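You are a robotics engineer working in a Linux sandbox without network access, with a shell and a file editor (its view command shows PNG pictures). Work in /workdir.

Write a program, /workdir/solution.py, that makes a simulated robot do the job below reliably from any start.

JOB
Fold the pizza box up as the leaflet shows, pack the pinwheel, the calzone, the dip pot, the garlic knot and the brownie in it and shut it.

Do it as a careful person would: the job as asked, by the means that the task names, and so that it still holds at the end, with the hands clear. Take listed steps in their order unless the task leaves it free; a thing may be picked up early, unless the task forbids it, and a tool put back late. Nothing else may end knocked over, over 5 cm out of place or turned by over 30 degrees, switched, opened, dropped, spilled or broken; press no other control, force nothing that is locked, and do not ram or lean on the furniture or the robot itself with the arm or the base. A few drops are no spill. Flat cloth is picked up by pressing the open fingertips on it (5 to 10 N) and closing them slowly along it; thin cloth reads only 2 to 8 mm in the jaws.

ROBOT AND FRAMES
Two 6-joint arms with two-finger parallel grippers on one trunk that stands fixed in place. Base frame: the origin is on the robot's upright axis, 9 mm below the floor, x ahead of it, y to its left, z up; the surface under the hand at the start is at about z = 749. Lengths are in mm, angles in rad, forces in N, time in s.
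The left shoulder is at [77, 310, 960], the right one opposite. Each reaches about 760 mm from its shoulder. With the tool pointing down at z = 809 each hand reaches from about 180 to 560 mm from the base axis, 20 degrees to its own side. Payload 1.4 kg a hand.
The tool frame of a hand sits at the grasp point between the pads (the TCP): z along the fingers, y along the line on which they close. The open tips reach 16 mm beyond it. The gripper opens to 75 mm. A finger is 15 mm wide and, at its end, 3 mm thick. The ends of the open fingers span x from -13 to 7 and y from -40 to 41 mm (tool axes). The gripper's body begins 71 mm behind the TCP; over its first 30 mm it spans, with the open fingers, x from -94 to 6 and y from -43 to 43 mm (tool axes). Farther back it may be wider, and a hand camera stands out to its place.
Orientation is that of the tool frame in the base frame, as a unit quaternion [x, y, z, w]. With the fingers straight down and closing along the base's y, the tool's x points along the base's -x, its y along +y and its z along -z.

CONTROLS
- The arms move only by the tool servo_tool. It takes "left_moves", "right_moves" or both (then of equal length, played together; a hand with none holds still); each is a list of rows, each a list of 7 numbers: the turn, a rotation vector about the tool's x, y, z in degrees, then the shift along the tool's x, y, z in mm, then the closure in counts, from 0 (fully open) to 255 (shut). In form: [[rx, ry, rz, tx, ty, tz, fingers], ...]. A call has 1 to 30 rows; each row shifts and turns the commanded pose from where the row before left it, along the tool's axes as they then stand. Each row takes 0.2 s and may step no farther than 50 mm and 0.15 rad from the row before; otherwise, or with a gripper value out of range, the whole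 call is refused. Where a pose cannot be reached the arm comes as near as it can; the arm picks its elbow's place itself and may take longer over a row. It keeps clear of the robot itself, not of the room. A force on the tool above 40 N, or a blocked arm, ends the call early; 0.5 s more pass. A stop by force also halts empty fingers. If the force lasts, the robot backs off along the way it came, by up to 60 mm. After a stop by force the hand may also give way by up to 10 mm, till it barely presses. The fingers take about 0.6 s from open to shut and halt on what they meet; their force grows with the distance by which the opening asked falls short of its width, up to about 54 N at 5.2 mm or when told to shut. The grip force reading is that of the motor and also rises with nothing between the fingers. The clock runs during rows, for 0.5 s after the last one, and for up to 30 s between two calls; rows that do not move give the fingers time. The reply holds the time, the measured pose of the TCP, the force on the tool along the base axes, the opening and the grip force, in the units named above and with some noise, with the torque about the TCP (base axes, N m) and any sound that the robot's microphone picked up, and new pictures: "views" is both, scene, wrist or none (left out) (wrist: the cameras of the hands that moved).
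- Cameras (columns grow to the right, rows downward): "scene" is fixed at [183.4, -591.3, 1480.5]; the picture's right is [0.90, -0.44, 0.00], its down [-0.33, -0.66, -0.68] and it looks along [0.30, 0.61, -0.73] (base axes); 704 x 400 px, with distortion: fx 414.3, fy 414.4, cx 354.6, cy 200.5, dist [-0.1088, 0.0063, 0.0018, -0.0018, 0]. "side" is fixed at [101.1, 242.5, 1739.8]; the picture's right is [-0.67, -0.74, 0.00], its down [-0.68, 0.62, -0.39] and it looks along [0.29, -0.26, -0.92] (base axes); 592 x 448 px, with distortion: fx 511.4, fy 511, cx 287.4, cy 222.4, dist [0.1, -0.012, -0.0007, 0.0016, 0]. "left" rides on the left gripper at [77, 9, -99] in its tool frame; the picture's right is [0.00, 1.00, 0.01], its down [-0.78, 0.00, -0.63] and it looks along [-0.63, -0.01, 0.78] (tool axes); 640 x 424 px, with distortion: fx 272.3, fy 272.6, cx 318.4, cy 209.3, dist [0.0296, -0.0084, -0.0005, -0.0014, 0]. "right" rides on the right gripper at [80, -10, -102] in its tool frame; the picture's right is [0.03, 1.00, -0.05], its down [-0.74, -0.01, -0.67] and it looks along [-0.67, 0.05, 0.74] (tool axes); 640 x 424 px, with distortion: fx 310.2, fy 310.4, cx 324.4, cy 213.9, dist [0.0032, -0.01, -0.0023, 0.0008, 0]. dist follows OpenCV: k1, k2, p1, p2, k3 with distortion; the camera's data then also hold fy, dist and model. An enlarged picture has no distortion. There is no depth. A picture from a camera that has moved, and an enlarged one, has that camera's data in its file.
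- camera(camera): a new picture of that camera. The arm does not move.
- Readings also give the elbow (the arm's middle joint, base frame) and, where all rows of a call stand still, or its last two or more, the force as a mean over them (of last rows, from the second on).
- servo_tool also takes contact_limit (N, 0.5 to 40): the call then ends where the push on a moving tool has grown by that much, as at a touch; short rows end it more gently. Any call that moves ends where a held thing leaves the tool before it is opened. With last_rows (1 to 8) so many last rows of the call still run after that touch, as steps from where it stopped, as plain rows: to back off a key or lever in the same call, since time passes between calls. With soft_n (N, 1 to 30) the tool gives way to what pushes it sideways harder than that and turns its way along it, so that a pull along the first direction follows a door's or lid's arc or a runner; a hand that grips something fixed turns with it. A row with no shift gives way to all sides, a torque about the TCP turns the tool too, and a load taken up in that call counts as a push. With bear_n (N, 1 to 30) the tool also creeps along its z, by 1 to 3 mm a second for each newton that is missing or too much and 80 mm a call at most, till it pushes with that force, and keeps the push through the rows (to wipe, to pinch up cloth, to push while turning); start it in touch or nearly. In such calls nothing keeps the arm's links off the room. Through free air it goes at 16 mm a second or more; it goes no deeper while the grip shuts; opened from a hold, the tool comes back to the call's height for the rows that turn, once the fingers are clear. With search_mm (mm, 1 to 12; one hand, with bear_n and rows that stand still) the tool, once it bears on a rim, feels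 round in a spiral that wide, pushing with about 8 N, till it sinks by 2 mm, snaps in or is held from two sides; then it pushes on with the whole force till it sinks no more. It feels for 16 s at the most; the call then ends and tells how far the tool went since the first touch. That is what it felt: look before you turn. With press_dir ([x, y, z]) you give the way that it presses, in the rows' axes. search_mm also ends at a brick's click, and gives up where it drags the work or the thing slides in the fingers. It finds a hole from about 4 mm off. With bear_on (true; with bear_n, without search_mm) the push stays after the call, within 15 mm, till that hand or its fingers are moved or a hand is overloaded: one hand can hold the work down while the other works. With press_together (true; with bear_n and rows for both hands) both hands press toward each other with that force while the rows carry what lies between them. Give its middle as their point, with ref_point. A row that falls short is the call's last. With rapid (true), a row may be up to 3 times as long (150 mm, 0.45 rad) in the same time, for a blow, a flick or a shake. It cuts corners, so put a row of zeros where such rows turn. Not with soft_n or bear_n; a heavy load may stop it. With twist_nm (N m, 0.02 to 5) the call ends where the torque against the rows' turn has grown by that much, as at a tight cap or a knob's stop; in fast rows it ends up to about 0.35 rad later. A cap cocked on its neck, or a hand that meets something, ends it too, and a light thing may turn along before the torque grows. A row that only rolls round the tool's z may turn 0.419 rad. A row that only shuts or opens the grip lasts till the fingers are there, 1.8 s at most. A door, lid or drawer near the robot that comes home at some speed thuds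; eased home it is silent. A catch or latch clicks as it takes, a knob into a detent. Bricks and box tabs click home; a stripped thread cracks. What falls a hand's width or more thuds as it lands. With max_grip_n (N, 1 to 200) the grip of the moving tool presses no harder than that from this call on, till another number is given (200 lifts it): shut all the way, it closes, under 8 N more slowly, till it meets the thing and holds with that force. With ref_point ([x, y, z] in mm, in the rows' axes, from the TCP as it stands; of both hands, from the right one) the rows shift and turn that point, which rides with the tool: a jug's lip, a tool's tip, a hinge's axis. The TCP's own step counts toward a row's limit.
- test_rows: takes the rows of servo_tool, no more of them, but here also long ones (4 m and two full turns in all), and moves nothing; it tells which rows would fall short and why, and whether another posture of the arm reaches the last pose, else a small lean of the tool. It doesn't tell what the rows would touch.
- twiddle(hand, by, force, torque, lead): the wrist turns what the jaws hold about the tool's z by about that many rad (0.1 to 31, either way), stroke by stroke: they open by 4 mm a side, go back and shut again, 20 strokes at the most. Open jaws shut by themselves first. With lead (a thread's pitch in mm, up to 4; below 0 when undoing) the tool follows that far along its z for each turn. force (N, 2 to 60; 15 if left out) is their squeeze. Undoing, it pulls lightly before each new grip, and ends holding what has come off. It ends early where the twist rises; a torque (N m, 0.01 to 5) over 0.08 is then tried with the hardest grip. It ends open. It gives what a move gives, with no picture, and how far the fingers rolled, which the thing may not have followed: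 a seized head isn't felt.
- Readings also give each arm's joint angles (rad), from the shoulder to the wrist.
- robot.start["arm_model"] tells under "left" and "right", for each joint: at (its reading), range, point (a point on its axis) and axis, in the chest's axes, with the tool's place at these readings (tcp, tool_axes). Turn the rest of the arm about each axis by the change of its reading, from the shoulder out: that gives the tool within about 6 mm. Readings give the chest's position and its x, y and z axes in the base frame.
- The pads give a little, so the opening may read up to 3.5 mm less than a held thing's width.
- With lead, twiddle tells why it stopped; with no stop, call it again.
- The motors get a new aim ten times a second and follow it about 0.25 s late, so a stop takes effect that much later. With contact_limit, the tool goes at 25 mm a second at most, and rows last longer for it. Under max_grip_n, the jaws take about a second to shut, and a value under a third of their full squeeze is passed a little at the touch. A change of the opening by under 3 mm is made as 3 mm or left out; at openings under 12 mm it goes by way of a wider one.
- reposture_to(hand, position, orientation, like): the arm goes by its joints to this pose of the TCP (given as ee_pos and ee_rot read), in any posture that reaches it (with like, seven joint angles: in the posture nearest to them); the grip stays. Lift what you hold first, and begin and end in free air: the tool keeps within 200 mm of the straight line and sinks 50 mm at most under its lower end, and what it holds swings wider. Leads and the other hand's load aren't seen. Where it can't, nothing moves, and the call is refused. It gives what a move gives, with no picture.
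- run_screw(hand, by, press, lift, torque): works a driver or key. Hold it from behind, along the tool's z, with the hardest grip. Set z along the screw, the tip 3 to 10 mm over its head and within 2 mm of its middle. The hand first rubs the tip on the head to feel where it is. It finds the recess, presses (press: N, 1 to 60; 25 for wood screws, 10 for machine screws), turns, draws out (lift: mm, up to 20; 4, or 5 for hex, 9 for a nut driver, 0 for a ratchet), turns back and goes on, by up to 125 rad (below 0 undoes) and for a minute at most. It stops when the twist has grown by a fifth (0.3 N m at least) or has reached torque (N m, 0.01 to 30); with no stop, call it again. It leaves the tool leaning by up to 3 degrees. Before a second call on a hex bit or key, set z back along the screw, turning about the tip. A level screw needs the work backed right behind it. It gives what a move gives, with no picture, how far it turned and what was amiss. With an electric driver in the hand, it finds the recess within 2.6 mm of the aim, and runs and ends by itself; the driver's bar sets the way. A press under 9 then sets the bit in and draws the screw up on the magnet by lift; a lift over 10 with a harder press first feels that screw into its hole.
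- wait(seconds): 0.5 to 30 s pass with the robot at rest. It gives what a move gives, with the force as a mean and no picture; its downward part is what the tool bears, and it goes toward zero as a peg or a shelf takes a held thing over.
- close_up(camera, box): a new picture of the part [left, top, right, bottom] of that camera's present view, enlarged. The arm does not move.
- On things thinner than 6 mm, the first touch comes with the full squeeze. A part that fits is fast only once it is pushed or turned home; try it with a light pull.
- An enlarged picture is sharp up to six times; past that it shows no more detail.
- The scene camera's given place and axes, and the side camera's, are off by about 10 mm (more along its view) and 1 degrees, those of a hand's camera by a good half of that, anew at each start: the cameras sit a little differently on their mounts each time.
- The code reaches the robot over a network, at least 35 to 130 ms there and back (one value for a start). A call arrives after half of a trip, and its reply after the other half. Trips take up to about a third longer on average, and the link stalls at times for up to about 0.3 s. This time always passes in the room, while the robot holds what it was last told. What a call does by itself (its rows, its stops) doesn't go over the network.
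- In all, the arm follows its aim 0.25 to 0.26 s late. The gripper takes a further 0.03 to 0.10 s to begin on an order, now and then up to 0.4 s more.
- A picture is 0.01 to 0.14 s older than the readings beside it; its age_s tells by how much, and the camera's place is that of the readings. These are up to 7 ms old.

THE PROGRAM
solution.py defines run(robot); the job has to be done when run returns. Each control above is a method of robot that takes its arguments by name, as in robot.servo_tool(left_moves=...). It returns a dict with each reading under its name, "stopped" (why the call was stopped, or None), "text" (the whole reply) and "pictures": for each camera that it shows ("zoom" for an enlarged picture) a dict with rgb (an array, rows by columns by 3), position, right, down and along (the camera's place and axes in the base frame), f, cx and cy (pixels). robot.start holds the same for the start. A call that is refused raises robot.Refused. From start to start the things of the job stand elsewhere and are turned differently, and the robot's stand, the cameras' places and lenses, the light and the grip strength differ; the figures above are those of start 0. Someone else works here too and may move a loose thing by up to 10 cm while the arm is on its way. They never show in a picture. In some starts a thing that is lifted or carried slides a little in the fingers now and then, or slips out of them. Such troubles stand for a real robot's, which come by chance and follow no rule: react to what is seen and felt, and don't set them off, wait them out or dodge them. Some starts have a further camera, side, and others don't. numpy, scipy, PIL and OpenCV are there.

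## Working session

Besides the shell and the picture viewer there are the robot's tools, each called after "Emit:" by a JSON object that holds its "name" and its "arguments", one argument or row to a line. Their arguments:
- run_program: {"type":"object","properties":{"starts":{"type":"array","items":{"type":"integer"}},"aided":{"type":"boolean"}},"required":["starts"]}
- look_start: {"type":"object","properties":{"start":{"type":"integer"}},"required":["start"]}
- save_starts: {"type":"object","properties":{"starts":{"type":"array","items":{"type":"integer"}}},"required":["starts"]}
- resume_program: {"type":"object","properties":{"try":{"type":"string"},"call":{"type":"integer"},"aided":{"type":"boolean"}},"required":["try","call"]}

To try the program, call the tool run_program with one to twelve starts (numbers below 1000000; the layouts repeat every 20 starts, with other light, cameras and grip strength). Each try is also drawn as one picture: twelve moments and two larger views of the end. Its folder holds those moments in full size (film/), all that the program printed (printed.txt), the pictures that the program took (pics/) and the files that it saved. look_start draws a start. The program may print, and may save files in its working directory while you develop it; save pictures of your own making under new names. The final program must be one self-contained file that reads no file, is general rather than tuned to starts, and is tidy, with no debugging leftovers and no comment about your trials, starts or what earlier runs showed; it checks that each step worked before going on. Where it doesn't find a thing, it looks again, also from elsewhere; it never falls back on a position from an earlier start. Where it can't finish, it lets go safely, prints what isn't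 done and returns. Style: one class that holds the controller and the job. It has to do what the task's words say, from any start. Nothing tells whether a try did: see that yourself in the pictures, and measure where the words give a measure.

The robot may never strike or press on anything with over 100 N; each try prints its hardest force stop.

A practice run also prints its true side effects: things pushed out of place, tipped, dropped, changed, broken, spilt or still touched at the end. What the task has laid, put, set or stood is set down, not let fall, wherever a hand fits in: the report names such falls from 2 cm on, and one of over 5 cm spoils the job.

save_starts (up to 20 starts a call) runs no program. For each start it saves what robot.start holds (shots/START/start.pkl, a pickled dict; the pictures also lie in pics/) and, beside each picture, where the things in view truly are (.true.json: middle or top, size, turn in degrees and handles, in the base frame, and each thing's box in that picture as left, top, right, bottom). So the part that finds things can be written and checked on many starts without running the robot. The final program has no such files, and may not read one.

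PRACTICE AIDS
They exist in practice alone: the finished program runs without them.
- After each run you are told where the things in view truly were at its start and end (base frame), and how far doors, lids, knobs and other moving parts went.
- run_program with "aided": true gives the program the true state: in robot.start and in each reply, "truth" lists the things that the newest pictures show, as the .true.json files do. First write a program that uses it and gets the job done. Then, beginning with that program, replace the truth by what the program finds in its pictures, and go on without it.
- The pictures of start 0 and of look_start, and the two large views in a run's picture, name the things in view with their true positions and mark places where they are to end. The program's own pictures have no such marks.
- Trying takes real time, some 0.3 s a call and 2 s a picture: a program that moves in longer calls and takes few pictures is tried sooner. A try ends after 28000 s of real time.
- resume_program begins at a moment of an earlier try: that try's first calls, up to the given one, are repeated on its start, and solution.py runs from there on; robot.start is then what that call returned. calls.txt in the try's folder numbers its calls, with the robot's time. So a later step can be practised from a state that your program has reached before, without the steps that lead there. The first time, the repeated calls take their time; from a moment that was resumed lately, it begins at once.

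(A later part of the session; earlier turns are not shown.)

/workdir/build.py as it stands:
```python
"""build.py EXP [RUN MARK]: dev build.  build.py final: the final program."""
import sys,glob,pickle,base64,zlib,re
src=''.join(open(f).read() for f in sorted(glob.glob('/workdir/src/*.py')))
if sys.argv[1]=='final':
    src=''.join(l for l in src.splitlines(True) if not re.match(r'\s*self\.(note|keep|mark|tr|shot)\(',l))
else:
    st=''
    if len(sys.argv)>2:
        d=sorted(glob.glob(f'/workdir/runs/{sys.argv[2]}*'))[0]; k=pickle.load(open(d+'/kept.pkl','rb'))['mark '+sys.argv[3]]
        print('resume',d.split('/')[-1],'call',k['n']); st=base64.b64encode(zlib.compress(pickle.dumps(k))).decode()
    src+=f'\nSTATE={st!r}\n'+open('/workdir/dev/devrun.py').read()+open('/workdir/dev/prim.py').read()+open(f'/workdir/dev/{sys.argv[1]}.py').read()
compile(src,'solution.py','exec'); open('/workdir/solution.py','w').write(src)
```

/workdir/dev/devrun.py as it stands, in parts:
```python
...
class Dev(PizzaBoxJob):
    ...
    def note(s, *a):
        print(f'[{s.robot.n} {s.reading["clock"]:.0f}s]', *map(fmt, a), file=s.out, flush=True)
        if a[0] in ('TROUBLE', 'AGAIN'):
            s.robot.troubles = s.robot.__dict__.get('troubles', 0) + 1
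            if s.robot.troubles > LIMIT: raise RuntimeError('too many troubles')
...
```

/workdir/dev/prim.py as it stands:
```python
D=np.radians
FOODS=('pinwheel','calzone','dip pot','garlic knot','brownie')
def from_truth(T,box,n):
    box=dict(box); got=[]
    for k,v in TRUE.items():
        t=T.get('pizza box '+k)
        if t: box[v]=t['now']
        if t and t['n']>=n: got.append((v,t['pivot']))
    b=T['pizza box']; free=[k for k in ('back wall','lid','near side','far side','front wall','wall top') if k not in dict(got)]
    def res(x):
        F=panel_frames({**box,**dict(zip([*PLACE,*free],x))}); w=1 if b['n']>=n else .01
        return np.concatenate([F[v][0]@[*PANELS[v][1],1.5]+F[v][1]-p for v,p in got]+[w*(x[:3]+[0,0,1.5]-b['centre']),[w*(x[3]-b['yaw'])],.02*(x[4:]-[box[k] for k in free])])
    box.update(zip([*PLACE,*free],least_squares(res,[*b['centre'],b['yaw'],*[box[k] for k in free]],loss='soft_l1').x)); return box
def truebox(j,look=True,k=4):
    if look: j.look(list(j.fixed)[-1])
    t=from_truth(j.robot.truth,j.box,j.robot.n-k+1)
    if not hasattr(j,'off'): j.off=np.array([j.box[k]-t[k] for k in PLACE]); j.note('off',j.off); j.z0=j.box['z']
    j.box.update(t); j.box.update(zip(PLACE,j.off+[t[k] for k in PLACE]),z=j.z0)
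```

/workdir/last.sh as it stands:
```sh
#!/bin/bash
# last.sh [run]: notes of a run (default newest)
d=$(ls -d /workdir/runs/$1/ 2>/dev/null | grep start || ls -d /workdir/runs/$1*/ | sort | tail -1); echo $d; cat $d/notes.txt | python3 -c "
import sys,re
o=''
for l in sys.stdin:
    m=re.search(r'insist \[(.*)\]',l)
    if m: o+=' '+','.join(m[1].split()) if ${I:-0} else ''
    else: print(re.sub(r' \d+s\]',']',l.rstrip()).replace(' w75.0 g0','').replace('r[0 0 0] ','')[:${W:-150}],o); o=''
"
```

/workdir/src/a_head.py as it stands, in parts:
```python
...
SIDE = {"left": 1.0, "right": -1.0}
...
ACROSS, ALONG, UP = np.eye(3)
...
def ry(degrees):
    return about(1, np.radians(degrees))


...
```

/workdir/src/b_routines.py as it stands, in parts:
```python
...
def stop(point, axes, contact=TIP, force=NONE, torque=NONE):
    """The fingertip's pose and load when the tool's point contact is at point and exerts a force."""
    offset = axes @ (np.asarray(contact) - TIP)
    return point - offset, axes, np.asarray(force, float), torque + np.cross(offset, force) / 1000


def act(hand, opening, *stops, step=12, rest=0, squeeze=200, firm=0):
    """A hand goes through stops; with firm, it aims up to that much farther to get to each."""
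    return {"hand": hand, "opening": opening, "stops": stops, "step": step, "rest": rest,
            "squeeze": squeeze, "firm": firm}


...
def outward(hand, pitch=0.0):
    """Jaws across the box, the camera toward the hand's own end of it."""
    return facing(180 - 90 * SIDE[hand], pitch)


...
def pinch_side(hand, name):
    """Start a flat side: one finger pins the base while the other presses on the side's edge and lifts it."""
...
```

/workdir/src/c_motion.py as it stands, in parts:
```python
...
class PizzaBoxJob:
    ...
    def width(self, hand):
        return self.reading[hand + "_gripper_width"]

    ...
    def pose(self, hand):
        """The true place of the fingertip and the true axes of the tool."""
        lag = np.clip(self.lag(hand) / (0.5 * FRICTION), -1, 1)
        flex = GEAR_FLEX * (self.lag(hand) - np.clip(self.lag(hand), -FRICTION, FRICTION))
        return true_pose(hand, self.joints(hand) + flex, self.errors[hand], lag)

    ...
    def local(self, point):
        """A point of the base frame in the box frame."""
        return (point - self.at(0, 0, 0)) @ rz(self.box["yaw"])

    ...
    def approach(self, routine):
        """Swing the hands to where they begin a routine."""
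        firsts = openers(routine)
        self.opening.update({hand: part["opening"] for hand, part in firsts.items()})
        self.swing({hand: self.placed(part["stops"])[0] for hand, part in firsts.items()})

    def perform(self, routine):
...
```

Emit:
{"name": "run_program", "arguments": {
  "starts": [1,3,10,12,16],
  "aided": true
}}

```text
start 1: the program ran to its end; ended at 210 s after 145 calls; force stops 0; side effects: none; picture: runs/057_start1/film.png
truly, at the start (base frame, mm): pizza box middle [339.0, -169.0, 741.0], turned 5.0 degrees; pinwheel middle [559.0, -52.0, 753.0], turned 37.0 degrees; pizza box inside top [338.0, -168.0, 742.0], turned 5.0 degrees; calzone middle [573.0, 32.0, 755.0], turned -120.0 degrees; dip pot middle [563.0, 113.0, 754.0], turned 114.0 degrees; garlic knot middle [559.0, -190.0, 754.0], turned 51.0 degrees; brownie middle [584.0, -114.0, 753.0], turned -158.0 degrees; pizza box front wall middle [349.0, -296.0, 741.0], turned to -0.0 degrees (shut 90.0, open 0.0); pizza box wall top middle [351.0, -325.0, 741.0], turned to -0.0 degrees (shut 90.0, open 0.0); pizza box left side middle [217.0, -179.0, 741.0], turned to 0.0 degrees (shut 90.0, open 0.0); pizza box left front ear middle [227.0, -306.0, 741.0], turned to -0.0 degrees (shut 90.0, open 0.0); pizza box inner wall middle [354.0, -353.0, 741.0], turned to 0.0 degrees (shut 90.0, open 0.0); pizza box right side middle [460.0, -159.0, 741.0], turned to 0.0 degrees (shut 90.0, open 0.0); pizza box right front ear middle [471.0, -286.0, 741.0], turned to -0.0 degrees (shut 90.0, open 0.0); pizza box back wall middle [328.0, -42.0, 741.0], turned to -0.0 degrees (shut 90.0, open 0.0); pizza box left back ear middle [207.0, -53.0, 741.0],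 turned to 0.0 degrees (shut 90.0, open 0.0)
truly, at the end (base frame, mm): pizza box middle [335.0, -171.0, 741.0], turned 3.0 degrees; pinwheel middle [559.0, -52.0, 753.0], turned 37.0 degrees; pizza box inside top [335.0, -169.0, 742.0], turned 3.0 degrees; calzone middle [573.0, 32.0, 755.0], turned -120.0 degrees; dip pot middle [563.0, 113.0, 754.0], turned 114.0 degrees; garlic knot middle [559.0, -190.0, 754.0], turned 51.0 degrees; brownie middle [584.0, -114.0, 753.0], turned -158.0 degrees; pizza box left lid wing middle [208.0, 75.0, 741.0], turned to 0.0 degrees (shut 90.0, open 0.0); pizza box left back ear middle [206.0, -51.0, 741.0], turned to 0.0 degrees (shut 90.0, open 0.0); pizza box lid middle [321.0, 78.0, 741.0], turned to -0.0 degrees (shut 90.0, open 0.0); pizza box back wall middle [328.0, -43.0, 741.0], turned to 0.0 degrees (shut 90.0, open 0.0); pizza box left side middle [213.0, -178.0, 741.0], turned to 0.0 degrees (shut 90.0, open 0.0); pizza box left front ear middle [221.0, -305.0, 741.0], turned to 0.0 degrees (shut 90.0, open 0.0); pizza box front wall middle [343.0, -298.0, 741.0], turned to 0.1 degrees (shut 90.0, open 0.0); pizza box wall top middle [345.0, -326.0, 741.0], turned to 0.0 degrees (shut 90.0, open 0.0); pizza box inner wall middle [346.0, -355.0, 741.0], turned to -0.0 degrees (shut 90.0, open 0.0)
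truly, parts that move: pizza box front wall turns from 90 (shut) to 0 (open) degrees: -0 at the start, -0 to 0.1 on the way, 0.1 at the end; pizza box wall top turns from 90 (shut) to 0 (open) degrees: -0 at the start, -0 to -0 on the way, 0 at the end; pizza box left side turns from 90 (shut) to 0 (open) degrees: 0 at the start, 0 to 0 on the way, 0 at the end; pizza box left front ear turns from 90 (shut) to 0 (open) degrees: -0 at the start, -0 to -0 on the way, 0 at the end; pizza box inner wall turns from 90 (shut) to 0 (open) degrees: 0 at the start, 0 to 0 on the way, -0 at the end; pizza box right side turns from 90 (shut) to 0 (open) degrees: 0 at the start, 0 to 49.7 on the way, 23.7 at the end; pizza box right front ear turns from 90 (shut) to 0 (open) degrees: -0 at the start, -0 to -0 on the way, -0 at the end; pizza box back wall turns from 90 (shut) to 0 (open) degrees: -0 at the start, -0 to -0 on the way, 0 at the end

start 3: the program ran to its end; ended at 264 s after 191 calls; force stops 0; side effects: none; picture: runs/057_start3/film.png
truly, at the start (base frame, mm): pizza box middle [312.0, -59.0, 732.0], turned 7.0 degrees; pinwheel middle [555.0, -39.0, 744.0], turned 19.0 degrees; pizza box inside top [312.0, -58.0, 734.0], turned 7.0 degrees; calzone middle [555.0, 29.0, 746.0], turned 27.0 degrees; dip pot middle [585.0, 98.0, 745.0], turned -81.0 degrees; garlic knot middle [532.0, -184.0, 747.0], turned 153.0 degrees; brownie middle [556.0, -121.0, 745.0], turned 123.0 degrees; pizza box wall top middle [333.0, -214.0, 732.0], turned to -0.0 degrees (shut 90.0, open 0.0); pizza box inner wall middle [336.0, -242.0, 732.0], turned to 0.0 degrees (shut 90.0, open 0.0); pizza box front wall middle [329.0, -186.0, 732.0], turned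 to -0.0 degrees (shut 90.0, open 0.0); pizza box left front ear middle [208.0, -202.0, 732.0], turned to -0.0 degrees (shut 90.0, open 0.0); pizza box right front ear middle [450.0, -170.0, 732.0], turned to -0.0 degrees (shut 90.0, open 0.0); pizza box lid flap middle [265.0, 304.0, 732.0], turned to 0.0 degrees (shut 90.0, open 0.0); pizza box left side middle [191.0, -75.0, 732.0], turned to 0.0 degrees (shut 90.0, open 0.0); pizza box right side middle [434.0, -44.0, 732.0], turned to 0.0 degrees (shut 90.0, open 0.0); pizza box right lid wing middle [391.0, 206.0, 732.0], turned to 0.0 degrees (shut 90.0, open 0.0)
truly, at the end (base frame, mm): pizza box middle [312.0, -62.0, 732.0], turned 7.0 degrees; pinwheel middle [555.0, -39.0, 744.0], turned 19.0 degrees; pizza box inside top [312.0, -60.0, 734.0], turned 7.0 degrees; calzone middle [555.0, 29.0, 746.0], turned 27.0 degrees; dip pot middle [585.0, 98.0, 745.0], turned -81.0 degrees; garlic knot middle [532.0, -184.0, 747.0], turned 153.0 degrees; brownie middle [556.0, -121.0, 745.0], turned 123.0 degrees; pizza box wall top middle [330.0, -217.0, 732.0], turned to 0.0 degrees (shut 90.0, open 0.0); pizza box inner wall middle [334.0, -245.0, 732.0], turned to 0.0 degrees (shut 90.0, open 0.0); pizza box front wall middle [327.0, -189.0, 732.0], turned to 0.1 degrees (shut 90.0, open 0.0); pizza box left lid wing middle [172.0, 176.0, 732.0], turned to 0.0 degrees (shut 90.0, open 0.0); pizza box lid middle [284.0, 186.0, 732.0], turned to 0.0 degrees (shut 90.0, open 0.0); pizza box left back ear middle [177.0, 50.0, 732.0], turned to 0.0 degrees (shut 90.0, open 0.0); pizza box left front ear middle [206.0, -203.0, 732.0], turned to 0.1 degrees (shut 90.0, open 0.0); pizza box back wall middle [298.0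, 64.0, 732.0], turned to -0.0 degrees (shut 90.0, open 0.0); pizza box right front ear middle [448.0, -175.0, 733.0], turned to 0.0 degrees (shut 90.0, open 0.0)
truly, parts that move: pizza box wall top turns from 90 (shut) to 0 (open) degrees: -0 at the start, -0 to -0 on the way, 0 at the end; pizza box inner wall turns from 90 (shut) to 0 (open) degrees: 0 at the start, 0 to 0 on the way, 0 at the end; pizza box front wall turns from 90 (shut) to 0 (open) degrees: -0 at the start, -0 to 0.1 on the way, 0.1 at the end; pizza box left front ear turns from 90 (shut) to 0 (open) degrees: -0 at the start, -0 to 0.1 on the way, 0.1 at the end; pizza box right front ear turns from 90 (shut) to 0 (open) degrees: -0 at the start, -0 to -0 on the way, 0 at the end; pizza box lid flap turns from 90 (shut) to 0 (open) degrees: 0 at the start, 0 to 0 on the way, 0 at the end; pizza box left side turns from 90 (shut) to 0 (open) degrees: 0 at the start, 0 to 0 on the way, 0 at the end; pizza box right side turns from 90 (shut) to 0 (open) degrees: 0 at the start, 0 to 0.5 on the way, 0.5 at the end

start 10: the program ran to its end; ended at 329 s after 244 calls; force stops 0; side effects: none; picture: runs/057_start10/film.png
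truly, at the start (base frame, mm): pizza box middle [437.0, -101.0, 738.0], turned 6.0 degrees; pinwheel middle [641.0, 40.0, 749.0], turned 118.0 degrees; pizza box inside top [437.0, -99.0, 739.0], turned 6.0 degrees; calzone middle [637.0, 119.0, 751.0], turned -124.0 degrees; dip pot middle [636.0, -41.0, 751.0], turned 35.0 degrees; garlic knot middle [662.0, -129.0, 751.0], turned 130.0 degrees; brownie middle [594.0, 212.0, 750.0], turned -63.0 degrees; pizza box left lid wing middle [297.0, 138.0, 738.0], turned to 0.0 degrees (shut 90.0, open 0.0); pizza box left side middle [315.0, -115.0, 738.0], turned to 0.0 degrees (shut 90.0, open 0.0); pizza box left front ear middle [330.0, -241.0, 738.0], turned to -0.0 degrees (shut 90.0, open 0.0); pizza box lid middle [409.0, 147.0, 738.0], turned to 0.0 degrees (shut 90.0, open 0.0); pizza box left back ear middle [302.0, 11.0, 738.0], turned to 0.0 degrees (shut 90.0, open 0.0); pizza box lid flap middle [396.0, 263.0, 738.0], turned to 0.0 degrees (shut 90.0, open 0.0); pizza box back wall middle [423.0, 25.0, 738.0], turned to -0.0 degrees (shut 90.0, open 0.0); pizza box front wall middle [451.0, -228.0, 738.0], turned to -0.0 degrees (shut 90.0, open 0.0); pizza box wall top middle [454.0, -256.0, 738.0], turned to -0.0 degrees (shut 90.0, open 0.0)
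truly, at the end (base frame, mm): pizza box middle [397.0, -111.0, 738.0], turned 0.0 degrees; pinwheel middle [641.0, 40.0, 749.0], turned 118.0 degrees; pizza box inside top [397.0, -109.0, 739.0], turned 0.0 degrees; calzone middle [637.0, 119.0, 751.0], turned -124.0 degrees; dip pot middle [636.0, -41.0, 751.0], turned 35.0 degrees; garlic knot middle [662.0, -129.0, 751.0], turned 130.0 degrees; brownie middle [594.0, 212.0, 750.0], turned -63.0 degrees; pizza box left side middle [275.0, -112.0, 738.0], turned to 0.0 degrees (shut 90.0, open 0.0); pizza box left front ear middle [275.0, -239.0, 738.0], turned to 0.1 degrees (shut 90.0, open 0.0); pizza box left back ear middle [275.0, 15.0, 738.0], turned to 0.0 degrees (shut 90.0, open 0.0); pizza box back wall middle [397.0, 16.0, 738.0], turned to -0.0 degrees (shut 90.0, open 0.0); pizza box front wall middle [397.0, -238.0, 738.0], turned to 0.1 degrees (shut 90.0, open 0.0); pizza box left lid wing middle [284.0, 141.0, 738.0], turned to 0.0 degrees (shut 90.0, open 0.0); pizza box lid middle [396.0, 138.0, 738.0], turned to -0.0 degrees (shut 90.0, open 0.0); pizza box wall top middle [397.0, -267.0, 738.0], turned to 0.0 degrees (shut 90.0, open 0.0); pizza box inner wall middle [398.0, -296.0, 738.0], turned to 0.0 degrees (shut 90.0, open 0.0)
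truly, parts that move: pizza box left lid wing turns from 90 (shut) to 0 (open) degrees: 0 at the start, 0 to 0 on the way, 0 at the end; pizza box left side turns from 90 (shut) to 0 (open) degrees: 0 at the start, 0 to 0 on the way, 0 at the end; pizza box left front ear turns from 90 (shut) to 0 (open) degrees: -0 at the start, -0 to 0.1 on the way, 0.1 at the end; pizza box lid turns from 90 (shut) to 0 (open) degrees: 0 at the start, 0 to 0 on the way, -0 at the end; pizza box left back ear turns from 90 (shut) to 0 (open) degrees: 0 at the start, 0 to 0 on the way, 0 at the end; pizza box lid flap turns from 90 (shut) to 0 (open) degrees: 0 at the start, 0 to 0 on the way, 0 at the end; pizza box back wall turns from 90 (shut) to 0 (open) degrees: -0 at the start, -0 to -0 on the way, -0 at the end; pizza box front wall turns from 90 (shut) to 0 (open) degrees: -0 at the start, -0 to 0.1 on the way, 0.1 at the end

start 12: the program ran to its end; ended at 246 s after 195 calls; force stops 0; side effects: none; picture: runs/057_start12/film.png
truly, at the start (base frame, mm): pizza box middle [275.0, -63.0, 745.0], turned -4.0 degrees; pinwheel middle [514.0, -85.0, 756.0], turned -29.0 degrees; pizza box inside top [276.0, -61.0, 746.0], turned -4.0 degrees; calzone middle [533.0, -18.0, 758.0], turned 150.0 degrees; dip pot middle [464.0, -151.0, 757.0], turned -106.0 degrees; garlic knot middle [445.0, -217.0, 758.0], turned 126.0 degrees; brownie middle [545.0, 72.0, 757.0], turned -62.0 degrees; pizza box back wall middle [285.0, 64.0, 745.0], turned to -0.0 degrees (shut 90.0, open 0.0); pizza box left back ear middle [164.0, 73.0, 745.0], turned to 0.0 degrees (shut 90.0, open 0.0); pizza box lid middle [295.0, 186.0, 745.0], turned to 0.0 degrees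 (shut 90.0, open 0.0); pizza box wall top middle [263.0, -218.0, 745.0], turned to -0.0 degrees (shut 90.0, open 0.0); pizza box inner wall middle [261.0, -247.0, 745.0], turned to 0.0 degrees (shut 90.0, open 0.0); pizza box front wall middle [266.0, -189.0, 745.0], turned to -0.0 degrees (shut 90.0, open 0.0); pizza box right back ear middle [407.0, 54.0, 745.0], turned to 0.0 degrees (shut 90.0, open 0.0); pizza box right front ear middle [387.0, -199.0, 745.0], turned to -0.0 degrees (shut 90.0, open 0.0); pizza box left lid wing middle [183.0, 198.0, 745.0], turned to 0.0 degrees (shut 90.0, open 0.0)
truly, at the end (base frame, mm): pizza box middle [311.0, 74.0, 745.0], turned -3.0 degrees; pinwheel middle [514.0, -85.0, 756.0], turned -29.0 degrees; pizza box inside top [311.0, 76.0, 746.0], turned -3.0 degrees; calzone middle [533.0, -18.0, 758.0], turned 150.0 degrees; dip pot middle [464.0, -151.0, 757.0], turned -106.0 degrees; garlic knot middle [445.0, -217.0, 758.0], turned 126.0 degrees; brownie middle [545.0, 72.0, 757.0], turned -62.0 degrees; pizza box right back ear middle [440.0, 194.0, 749.0], turned to 0.0 degrees (shut 90.0, open 0.0); pizza box right lid wing middle [437.0, 320.0, 745.0], turned to 0.1 degrees (shut 90.0, open 0.0); pizza box left front ear middle [182.0, -47.0, 745.0], turned to 0.0 degrees (shut 90.0, open 0.0); pizza box front wall middle [304.0, -53.0, 745.0], turned to 0.0 degrees (shut 90.0, open 0.0); pizza box left side middle [189.0, 81.0, 745.0], turned to 0.0 degrees (shut 90.0, open 0.0); pizza box wall top middle [303.0, -82.0, 745.0], turned to -0.0 degrees (shut 90.0, open 0.0); pizza box back wall middle [318.0, 201.0, 745.0], turned to -0.0 degrees (shut 90.0, open 0.0); pizza box lid middle [325.0, 323.0, 745.0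], turned to 0.0 degrees (shut 90.0, open 0.0); pizza box inner wall middle [301.0, -110.0, 745.0], turned to -0.0 degrees (shut 90.0, open 0.0)
truly, parts that move: pizza box back wall turns from 90 (shut) to 0 (open) degrees: -0 at the start, -0 to -0 on the way, -0 at the end; pizza box left back ear turns from 90 (shut) to 0 (open) degrees: 0 at the start, 0 to 0 on the way, 0 at the end; pizza box lid turns from 90 (shut) to 0 (open) degrees: 0 at the start, 0 to 0 on the way, 0 at the end; pizza box wall top turns from 90 (shut) to 0 (open) degrees: -0 at the start, -0 to -0 on the way, -0 at the end; pizza box inner wall turns from 90 (shut) to 0 (open) degrees: 0 at the start, 0 to 0 on the way, -0 at the end; pizza box front wall turns from 90 (shut) to 0 (open) degrees: -0 at the start, -0 to 0.1 on the way, 0 at the end; pizza box right back ear turns from 90 (shut) to 0 (open) degrees: 0 at the start, 0 to 0 on the way, 0 at the end; pizza box right front ear turns from 90 (shut) to 0 (open) degrees: -0 at the start, -0 to -0 on the way, 0 at the end

start 16: the program ran to its end; ended at 197 s after 145 calls; force stops 0; side effects: none; picture: runs/057_start16/film.png
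truly, at the start (base frame, mm): pizza box middle [371.0, -33.0, 734.0], turned 22.0 degrees; pinwheel middle [579.0, -18.0, 746.0], turned -40.0 degrees; pizza box inside top [370.0, -31.0, 736.0], turned 22.0 degrees; calzone middle [598.0, -105.0, 748.0], turned 167.0 degrees; dip pot middle [597.0, -187.0, 748.0], turned 141.0 degrees; garlic knot middle [563.0, 47.0, 749.0], turned 42.0 degrees; brownie middle [553.0, 109.0, 748.0], turned 108.0 degrees; pizza box front wall middle [418.0, -151.0, 734.0], turned to -0.0 degrees (shut 90.0, open 0.0); pizza box wall top middle [429.0, -178.0, 734.0], turned to -0.0 degrees (shut 90.0, open 0.0); pizza box inner wall middle [440.0, -204.0, 734.0], turned to 0.0 degrees (shut 90.0, open 0.0); pizza box left front ear middle [305.0, -196.0, 734.0], turned to -0.0 degrees (shut 90.0, open 0.0); pizza box back wall middle [324.0, 86.0, 734.0], turned to -0.0 degrees (shut 90.0, open 0.0); pizza box lid middle [278.0, 199.0, 734.0], turned to 0.0 degrees (shut 90.0, open 0.0); pizza box left side middle [258.0, -78.0, 734.0], turned to 0.0 degrees (shut 90.0, open 0.0); pizza box right front ear middle [532.0, -106.0, 734.0], turned to -0.0 degrees (shut 90.0, open 0.0); pizza box right back ear middle [437.0, 130.0, 734.0], turned to 0.0 degrees (shut 90.0, open 0.0)
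truly, at the end (base frame, mm): pizza box middle [346.0, -62.0, 734.0], turned 21.0 degrees; pinwheel middle [579.0, -18.0, 746.0], turned -40.0 degrees; pizza box inside top [345.0, -61.0, 736.0], turned 21.0 degrees; calzone middle [598.0, -105.0, 748.0], turned 167.0 degrees; dip pot middle [597.0, -187.0, 748.0], turned 141.0 degrees; garlic knot middle [563.0, 47.0, 749.0], turned 42.0 degrees; brownie middle [553.0, 109.0, 748.0], turned 108.0 degrees; pizza box lid middle [257.0, 170.0, 735.0], turned to -0.8 degrees (shut 90.0, open 0.0); pizza box back wall middle [300.0, 56.0, 735.0], turned to 0.7 degrees (shut 90.0, open 0.0); pizza box front wall middle [391.0, -181.0, 735.0], turned to 0.2 degrees (shut 90.0, open 0.0); pizza box left lid wing middle [150.0, 134.0, 735.0], turned to 0.0 degrees (shut 90.0, open 0.0); pizza box wall top middle [401.0, -208.0, 735.0], turned to -0.0 degrees (shut 90.0, open 0.0); pizza box left front ear middle [277.0, -225.0, 735.0], turned to 0.1 degrees (shut 90.0, open 0.0); pizza box left back ear middle [186.0, 12.0, 735.0], turned to 1.3 degrees (shut 90.0, open 0.0); pizza box left side middle [231.0, -106.0, 734.0], turned to 0.2 degrees (shut 90.0, open 0.0); pizza box inner wall middle [411.0, -235.0, 735.0], turned to -0.0 degrees (shut 90.0, open 0.0)
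truly, parts that move: pizza box front wall turns from 90 (shut) to 0 (open) degrees: -0 at the start, -0 to 0.2 on the way, 0.2 at the end; pizza box wall top turns from 90 (shut) to 0 (open) degrees: -0 at the start, -0 to -0 on the way, -0 at the end; pizza box inner wall turns from 90 (shut) to 0 (open) degrees: 0 at the start, 0 to 0 on the way, -0 at the end; pizza box left front ear turns from 90 (shut) to 0 (open) degrees: -0 at the start, -0 to 0.1 on the way, 0.1 at the end; pizza box back wall turns from 90 (shut) to 0 (open) degrees: -0 at the start, -0 to 0.7 on the way, 0.7 at the end; pizza box lid turns from 90 (shut) to 0 (open) degrees: 0 at the start, -0.8 to 0 on the way, -0.8 at the end; pizza box left side turns from 90 (shut) to 0 (open) degrees: 0 at the start, 0 to 0.2 on the way, 0.2 at the end; pizza box right front ear turns from 90 (shut) to 0 (open) degrees: -0 at the start, -0 to -0 on the way, 0 at the end
```

```bash
cd /workdir; for s in 1 3 10 12 16; do I=1 W=100 ./last.sh 057_start$s | sed -n '1p;10,$p' | grep -v "margins\|seen | $\| 9[0-9]\] e" | cut -c1-200; done
```

```text
/workdir/runs/057_start1/
[99] first far side 0.00 0 
[106] L [0 76 8] e[0 4 1] r[0 -1 0] w74.8 g0 | X=339 Y=-169 YAW=5 
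[108] R [117 -84 4] e[-2 -4 0] r[-1 0 -1] | 
[110] R [111 -83 2] e[2 -3 0] r[0 0 -1] w74.6 g0 | 
[112] R [93 -82 19] e[-6 -2 -5] r[0 1 0] w41.1 g0 | fs=5 
[114] R [116 -79 89] e[8 1 2] r[0 -2 0] | 
[122] AGAIN far side 5.20 10.0 
[129] L [1 76 8] e[1 4 1] | 
[131] R [115 -81 4] e[-3 -1 0] r[0 1 -1] | 
[133] R [110 -82 2] e[1 -2 0] w74.6 g0 | 
[135] R [111 -81 25] e[12 -1 2] r[1 -2 0] w42.7 g6 | fs=50 X=335 YAW=3 
[145] real 283.8 cpu 21.4 
/workdir/runs/057_start3/
[97] first far side 0.00 0 
[104] L [-1 78 6] e[-1 6 -1] r[1 0 0] w74.6 g0 | X=312 Y=-59 YAW=7 
[106] R [115 -84 5] e[-4 -4 1] r[0 1 -1] w74.9 g0 | 
[108] R [113 -85 4] e[4 -5 2] r[0 -1 0] w74.6 g0 | 
[110] R [97 -87 22] e[-1 -7 -2] r[-1 0 -1] w42.9 g0 | 
[122] AGAIN far side 0.05 0 
[129] L [0 78 5] e[0 6 -2] r[1 0 0] w74.6 g0 | 
[131] R [116 -79 5] e[-3 1 1] w74.6 g0 | 
[133] R [113 -81 4] e[3 -1 2] r[0 -1 0] w74.4 g0 | 
[135] R [95 -85 20] e[-4 -5 -3] r[-1 1 0] w40.0 g0 | 
[145] AGAIN far side 0.00 0 
[152] L [0 78 6] e[0 6 -1] r[1 0 0] w74.6 g0 | 
[154] R [117 -79 5] e[-2 1 1] w74.9 g0 | 
[156] R [113 -81 4] e[4 -1 1] r[0 -1 0] w74.6 g0 | 
[158] R [97 -85 21] e[-1 -5 -3] r[-1 0 0] w42.1 g0 | 
[168] AGAIN far side 0.05 0 
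[175] L [-2 79 6] e[-2 7 -1] r[1 0 0] w74.9 g0 | 
[177] R [117 -79 4] e[-2 1 0] w74.9 g0 | 
[179] R [114 -81 4] e[5 -1 1] r[1 -1 0] w74.6 g0 | 
[181] R [97 -84 22] e[-2 -4 -2] r[-1 0 0] w43.7 g0 | 
[191] AGAIN far side 2.23 10.0 
[191]     if s.robot.troubles > LIMIT: raise RuntimeError('too many troubles') 
RuntimeError: too many troubles 
 
[191] real 364.8 cpu 23.3 
/workdir/runs/057_start10/
[97] first far side 0.00 0 
[97] move [ 434.7 -103.1  743.     6.3] by [-34.4 -14.2   0.   -2.9] 21.3 [38.7 38.7] 
[104] L [0 192 5] e[0 2 1] w0.0 g46 | X=437 Y=-101 YAW=6 
[106] R [-3 -51 3] e[-3 -1 -1] r[0 1 0] w0.0 g46 | 
[130] seen | X=421 Y=-109  -20,-12,-15,-5 -10,-6,2,0 1,1,4,2 3,3,3,2 4,4,3,2 4,5,3,2 4,5,3,2 1,1,4,2
[130] move [ 419.  -110.6  743.     5.7] by [-20.6  -0.8   0.    0.9] 20.1 [44.8 44.8] 
[137] L [1 193 5] e[1 3 1] r[0 0 1] w0.0 g46 | 
[139] R [-3 -52 4] e[-3 -2 0] w0.0 g46 | 
[167] seen | X=410  -25,-4,-16,1 -10,-2,5,2 3,1,6,2 3,2,6,3 4,3,6,3 4,3,7,4 4,3,7,4 0,-3,5,2 0,-3,5,2 -1,-4,5,3
[174] L [1 75 9] e[1 3 2] w74.9 g0 | 
[176] R [114 -82 4] e[-4 -2 0] r[0 1 0] w74.9 g0 | 
[178] R [110 -80 0] e[1 0 -3] r[0 -1 0] w74.9 g0 | 
[180] R [82 -76 15] e[-16 4 -9] r[0 3 1] w41.0 g0 | fs=6 
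[192] AGAIN far side 6.00 10.0 
[201] L [2 76 9] e[2 4 2] w74.9 g0 | 
[203] R [115 -83 4] e[-3 -3 0] r[0 1 0] w74.9 g0 | 
[205] R [110 -81 0] e[0 -1 -2] r[1 -1 0] w74.9 g0 | 
[207] R [86 -80 15] e[-13 0 -9] r[1 2 0] w41.0 g0 | fs=16 X=403 YAW=3 
[219] AGAIN far side 15.6 20.0 
[228] L [2 77 9] e[2 5 2] w74.5 g0 | 
[230] R [113 -77 4] e[-5 3 0] r[0 1 0] w74.9 g0 | 
[232] R [108 -77 0] e[-2 3 -3] r[1 0 0] w74.9 g0 | 
[234] R [103 -76 21] e[5 4 -3] r[3 -1 1] w43.6 g6 | fs=60 X=397 Y=-111 YAW=0 
[244] real 476.7 cpu 36.2 
/workdir/runs/057_start12/
[99] first far side -0.00 0 
[99] move [279.  -59.5 743.8  -4.4] by [ 45.1 159.5   0.   -5.7] 20.2 [23.2 48.1] 
[106] L [56 192 5] e[1 2 1] r[0 1 0] w0.0 g38 | X=275 Y=-63 YAW=-4 
[108] R [53 -54 6] e[-2 -4 2] w0.0 g44 | 
[123] SHORT right hand would fall short: row 5, 6, 7, 8, 9 (row 5: the arm would meet the other arm;  15,32,17,55 6,11,12,36 0,0,8,24 -1,-5,7,18 -2,-7,6,12 -2,-8,5,12 -2,-8,2,3
[124] SHORT right hand would fall short: row 7, 8, 9, 10 (row 7: the arm would meet the other arm; s 
[125] SHORT right hand would fall short: row 8, 9, 10, 11 (row 8: the arm would meet the other arm;  
[126] SHORT right hand would fall short: row 9, 10, 11 (row 9: the arm would meet the other arm; sho 
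[127] SHORT right hand would fall short: row 11 (row 11: the arm would meet the other arm; short by  
[127] TROUBLE the arm would meet the other arm 
[128] SHORT left hand would fall short: row 1 (row 1: the arm would meet the other arm; short by 40. 
[129] SHORT left hand would fall short: row 1, 2 (row 1: the arm would meet the other arm; short by  
[130] SHORT left hand would fall short: row 1, 3 (row 1: the arm would meet the other arm; short by  
[133] SHORT left hand would fall short: row 3, 4, 5, 6, 7, 8 (row 3: the arm would meet the other ar 
[134] SHORT left hand would fall short: row 3, 4, 5, 6, 7, 8 (row 3: the arm would meet the other ar 
[135] SHORT left hand would fall short: row 3, 4, 5, 6, 7, 8 (row 3: the arm would meet the other ar 
[136] SHORT left hand would fall short: row 3, 4, 5, 6, 7, 8 (row 3: the arm would meet the other ar 
[137] SHORT left hand would fall short: row 4, 5 (row 4: the arm would meet the other arm; short by  
[149] seen | X=317 Y=73 YAW=-7 
[149] AGAIN far side 0.00 0 
[156] R [-1 -77 5] e[-1 -5 -2] r[-1 0 0] w74.5 g0 | 
[158] L [115 82 5] e[-4 2 1] r[0 1 0] w74.9 g0 | 
[160] L [113 81 3] e[3 1 0] r[-1 -1 0] w74.5 g0 | 
[162] L [94 79 17] e[-4 -1 -7] r[0 2 0] w41.7 g0 | fs=2 
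[172] AGAIN far side 2.50 10.0 
[179] R [-2 -76 6] e[-2 -4 -1] r[-1 0 0] w74.5 g0 | 
[181] L [114 80 5] e[-5 0 1] r[0 1 0] w74.9 g0 | 
[183] L [112 80 2] e[3 0 0] w74.9 g0 | 
[185] L [95 80 17] e[-3 0 -7] r[0 2 0] w42.1 g0 | fs=9 X=311 YAW=-3 
[187] L [110 77 89] e[2 -3 2] r[0 -1 0] w74.9 g0 | 
[195] AGAIN far side 8.81 20.0 
[195]     if s.robot.troubles > LIMIT: raise RuntimeError('too many troubles') 
RuntimeError: too many troubles 
 
[195] real 360.4 cpu 29.7 
/workdir/runs/057_start16/
[99] first far side 0.00 0 
[99] move [379.9 -36.9 735.4  21.9] by [-33.4 -35.    0.   -2.3] 20.7 [-9.8 42.4] 
[106] L [55 192 5] e[0 2 1] w0.0 g45 | X=371 Y=-33 YAW=22 
[108] R [53 -52 7] e[-2 -2 3] w0.0 g42 | 
[122] seen | X=346 Y=-62  -12,-19,-15,-16 -2,-6,-2,-3 1,0,1,1
[129] L [-2 77 7] e[-2 5 0] w74.8 g0 | 
[131] R [117 -82 5] e[-1 -2 1] w74.8 g0 | 
[133] R [110 -83 4] e[1 -3 2] r[0 -1 0] w74.6 g0 | 
[135] R [109 -82 29] e[11 -2 5] r[0 -3 0] w45.4 g6 | fs=54 
[145] real 273.9 cpu 29.3 
```

```bash
cd /workdir && cat > dev/x9.py <<'E'
def experiment(j):
    hand='right'; out=1
    jaw, axis, y = np.sign(outward(hand)[0, 1] * out), -out * ALONG, 80 * SIDE[hand]
    def outer(x, z, load=0.0):
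        return stop((x * out, y, z), ry(4.5 * out) @ outward(hand), (1.5, 37.5 * jaw, 16), -load * (UP + out * ACROSS * (x < 150)))
    def inner(roll, load, moment=0.0, z=3.0):
        return stop(((72.3 + roll / 9) * out, y, z), ry(-roll * out) @ outward(hand), (1.5, (roll / 6 - 37) * jaw, 16), -load * UP - min(load, 3.5) * out * ACROSS, moment * axis)
    r=pinch_side(hand,'far side'); j.approach(r); j.perform(r[:3])
    def tips():
        p,R=j.pose(hand); w=j.width(hand)/2
        j.note('    out',j.local(p+R@[0,w*jaw,1])[::2],'in',j.local(p+R@[0,-w*jaw,1])[::2],np.int32(j.reading['right_contact_force']),j.robot.truth['pizza box right side']['now'])
    tips(); j.robot.close_up(camera=hand,box=[170,120,470,300])
    for sq in (8,8,12,12):
        j.perform([act(hand,42,inner(-2.3,19,-.45),rest=3,squeeze=sq)]); tips()
    j.robot.close_up(camera=hand,box=[170,120,470,300])
    for roll,m in ((-2.3,-.2),(-1,0),(2,0),(5,.02),(8,.04),(11,.05),(14,.07),(18,.09),(22,.1),(27,.1),(33,.1)):
        j.perform([act(hand,42,inner(roll,19,m),squeeze=12)]); tips()
        if roll in (2,8): j.robot.close_up(camera=hand,box=[170,120,470,300])
        if j.width(hand)<45: break
E
python3 build.py x9 057_start3 cal
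```

```text
resume 057_start3 call 97
```

Emit:
{"name": "resume_program", "arguments": {
  "try": "057_start3",
  "call": 97,
  "aided": true
}}

```text
start 3: the program ran to its end; ended at 166 s after 34 calls; force stops 0; side effects: pizza box is still touched; picture: runs/058_start3/film.png
truly, at the start (base frame, mm): pizza box middle [312.0, -59.0, 732.0], turned 7.0 degrees; pinwheel middle [555.0, -39.0, 744.0], turned 19.0 degrees; pizza box inside top [312.0, -58.0, 734.0], turned 7.0 degrees; calzone middle [555.0, 29.0, 746.0], turned 27.0 degrees; dip pot middle [585.0, 98.0, 745.0], turned -81.0 degrees; garlic knot middle [532.0, -184.0, 747.0], turned 153.0 degrees; brownie middle [556.0, -121.0, 745.0], turned 123.0 degrees; pizza box wall top middle [333.0, -214.0, 732.0], turned to -0.0 degrees (shut 90.0, open 0.0); pizza box inner wall middle [336.0, -242.0, 732.0], turned to 0.0 degrees (shut 90.0, open 0.0); pizza box front wall middle [329.0, -186.0, 732.0], turned to -0.0 degrees (shut 90.0, open 0.0); pizza box left front ear middle [208.0, -202.0, 732.0], turned to -0.0 degrees (shut 90.0, open 0.0); pizza box right front ear middle [450.0, -170.0, 732.0], turned to -0.0 degrees (shut 90.0, open 0.0); pizza box lid flap middle [265.0, 304.0, 732.0], turned to 0.0 degrees (shut 90.0, open 0.0); pizza box left side middle [191.0, -75.0, 732.0], turned to 0.0 degrees (shut 90.0, open 0.0); pizza box right side middle [434.0, -44.0, 732.0], turned to 0.0 degrees (shut 90.0, open 0.0); pizza box right lid wing middle [391.0, 206.0, 732.0], turned to 0.0 degrees (shut 90.0, open 0.0)
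truly, at the end (base frame, mm): pizza box middle [312.0, -60.0, 732.0], turned 7.0 degrees; pinwheel middle [555.0, -39.0, 744.0], turned 19.0 degrees; pizza box inside top [312.0, -58.0, 734.0], turned 7.0 degrees; calzone middle [555.0, 29.0, 746.0], turned 27.0 degrees; dip pot middle [585.0, 98.0, 745.0], turned -81.0 degrees; garlic knot middle [532.0, -184.0, 747.0], turned 153.0 degrees; brownie middle [556.0, -121.0, 745.0], turned 123.0 degrees; pizza box back wall middle [296.0, 67.0, 732.0], turned to 0.0 degrees (shut 90.0, open 0.0); pizza box right front ear middle [450.0, -170.0, 732.0], turned to 0.0 degrees (shut 90.0, open 0.0); pizza box right side middle [434.0, -44.0, 732.0], turned to 0.0 degrees (shut 90.0, open 0.0); pizza box front wall middle [329.0, -186.0, 732.0], turned to -0.0 degrees (shut 90.0, open 0.0); pizza box wall top middle [333.0, -214.0, 732.0], turned to -0.0 degrees (shut 90.0, open 0.0); pizza box left back ear middle [175.0, 50.0, 732.0], turned to 0.0 degrees (shut 90.0, open 0.0); pizza box right back ear middle [417.0, 82.0, 732.0], turned to 0.0 degrees (shut 90.0, open 0.0); pizza box inner wall middle [336.0, -243.0, 732.0], turned to -0.0 degrees (shut 90.0, open 0.0); pizza box left side middle [191.0, -75.0, 732.0], turned to 0.0 degrees (shut 90.0, open 0.0)
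truly, parts that move: pizza box wall top turns from 90 (shut) to 0 (open) degrees: -0 at the start, -0 to -0 on the way, -0 at the end; pizza box inner wall turns from 90 (shut) to 0 (open) degrees: 0 at the start, 0 to 0 on the way, -0 at the end; pizza box front wall turns from 90 (shut) to 0 (open) degrees: -0 at the start, -0 to -0 on the way, -0 at the end; pizza box left front ear turns from 90 (shut) to 0 (open) degrees: -0 at the start, -0 to -0 on the way, -0 at the end; pizza box right front ear turns from 90 (shut) to 0 (open) degrees: -0 at the start, -0 to -0 on the way, 0 at the end; pizza box lid flap turns from 90 (shut) to 0 (open) degrees: 0 at the start, 0 to 0 on the way, 0 at the end; pizza box left side turns from 90 (shut) to 0 (open) degrees: 0 at the start, 0 to 0 on the way, 0 at the end; pizza box right side turns from 90 (shut) to 0 (open) degrees: 0 at the start, 0 to 11.2 on the way, 0 at the end
```

```bash
cd /workdir && W=100 ./last.sh; ls runs/058*/pics | head
```

```text
/workdir/runs/058_start3/
[101] L [-1 78 6] e[-1 6 -1] r[1 0 0] w74.9 g0 | X=312 Y=-59 YAW=7 
[103] R [116 -84 5] e[-2 -4 1] w74.9 g0 | 
[105] R [113 -84 4] e[3 -4 2] r[0 -1 0] w74.6 g0 | 
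[105]     out [150.1   2.4] in [75.5  4.1] [ 7  2 16] 0.00 
[108] R [114 -85 5] e[4 -5 2] r[-1 0 -1] w70.7 g11 | 
[108]     out [149.    2.7] in [78.4  5. ] [-1 -5 20] 0.00 
[110] R [111 -85 4] e[2 -5 1] r[0 -1 0] w70.7 g10 | 
[110]     out [146.7   1.7] in [76.1  3.6] [10  2 16] 0.90 
[112] R [114 -85 5] e[4 -5 2] r[-1 -1 -1] w70.7 g11 | 
[112]     out [149.    2.8] in [78.4  4.9] [ 0 -4 20] 0.10 
[114] R [112 -85 3] e[2 -5 1] r[-1 0 0] w70.7 g11 | 
[114]     out [146.8   1. ] in [76.2  3.6] [ 9  1 16] 0.30 
[117] R [113 -84 4] e[3 -4 1] r[0 0 -1] w70.7 g11 | 
[117]     out [148.    1.8] in [77.4  4.1] [ 4  0 13] 0.30 
[119] R [113 -84 5] e[3 -4 2] r[0 -1 0] w70.7 g10 | fs=3 
[119]     out [148.1   4.2] in [77.4  4.7] [ 8  2 16] 2.60 
[121] R [112 -85 7] e[3 -5 1] r[0 -1 0] w70.5 g10 | fs=7 
[121]     out [147.7   7.2] in [77.3  4. ] [ 7  2 16] 6.70 
[124] R [111 -85 8] e[2 -5 1] r[0 -1 0] w70.2 g8 | fs=11 
[124]     out [146.2  10.7] in [76.3  3.9] [ 8  1 16] 11.1 
[126] R [110 -85 10] e[2 -5 1] r[0 -1 0] w67.9 g0 | fs=0 
[126]     out [143.7  14. ] in [76.6  3.9] [ 8  1 16] 0.00 
[129] R [102 -85 10] e[-6 -5 -1] r[-1 1 -1] w48.6 g0 | 
[129]     out [125.6  12.9] in [77.8  4.3] [ 6  1 17] 0.00 
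[131] R [97 -85 9] e[-10 -5 -3] r[0 2 0] w41.6 g0 | 
[131]     out [117.8  12.6] in [77.1  4.1] [ 4  2 16] 0.00 
[131] real 47.3 cpu 0.91 
116_zoom.json
116_zoom.png
127_zoom.json
127_zoom.png
136_zoom.json
136_zoom.png
144_zoom.json
144_zoom.png
149_zoom.json
149_zoom.png
```

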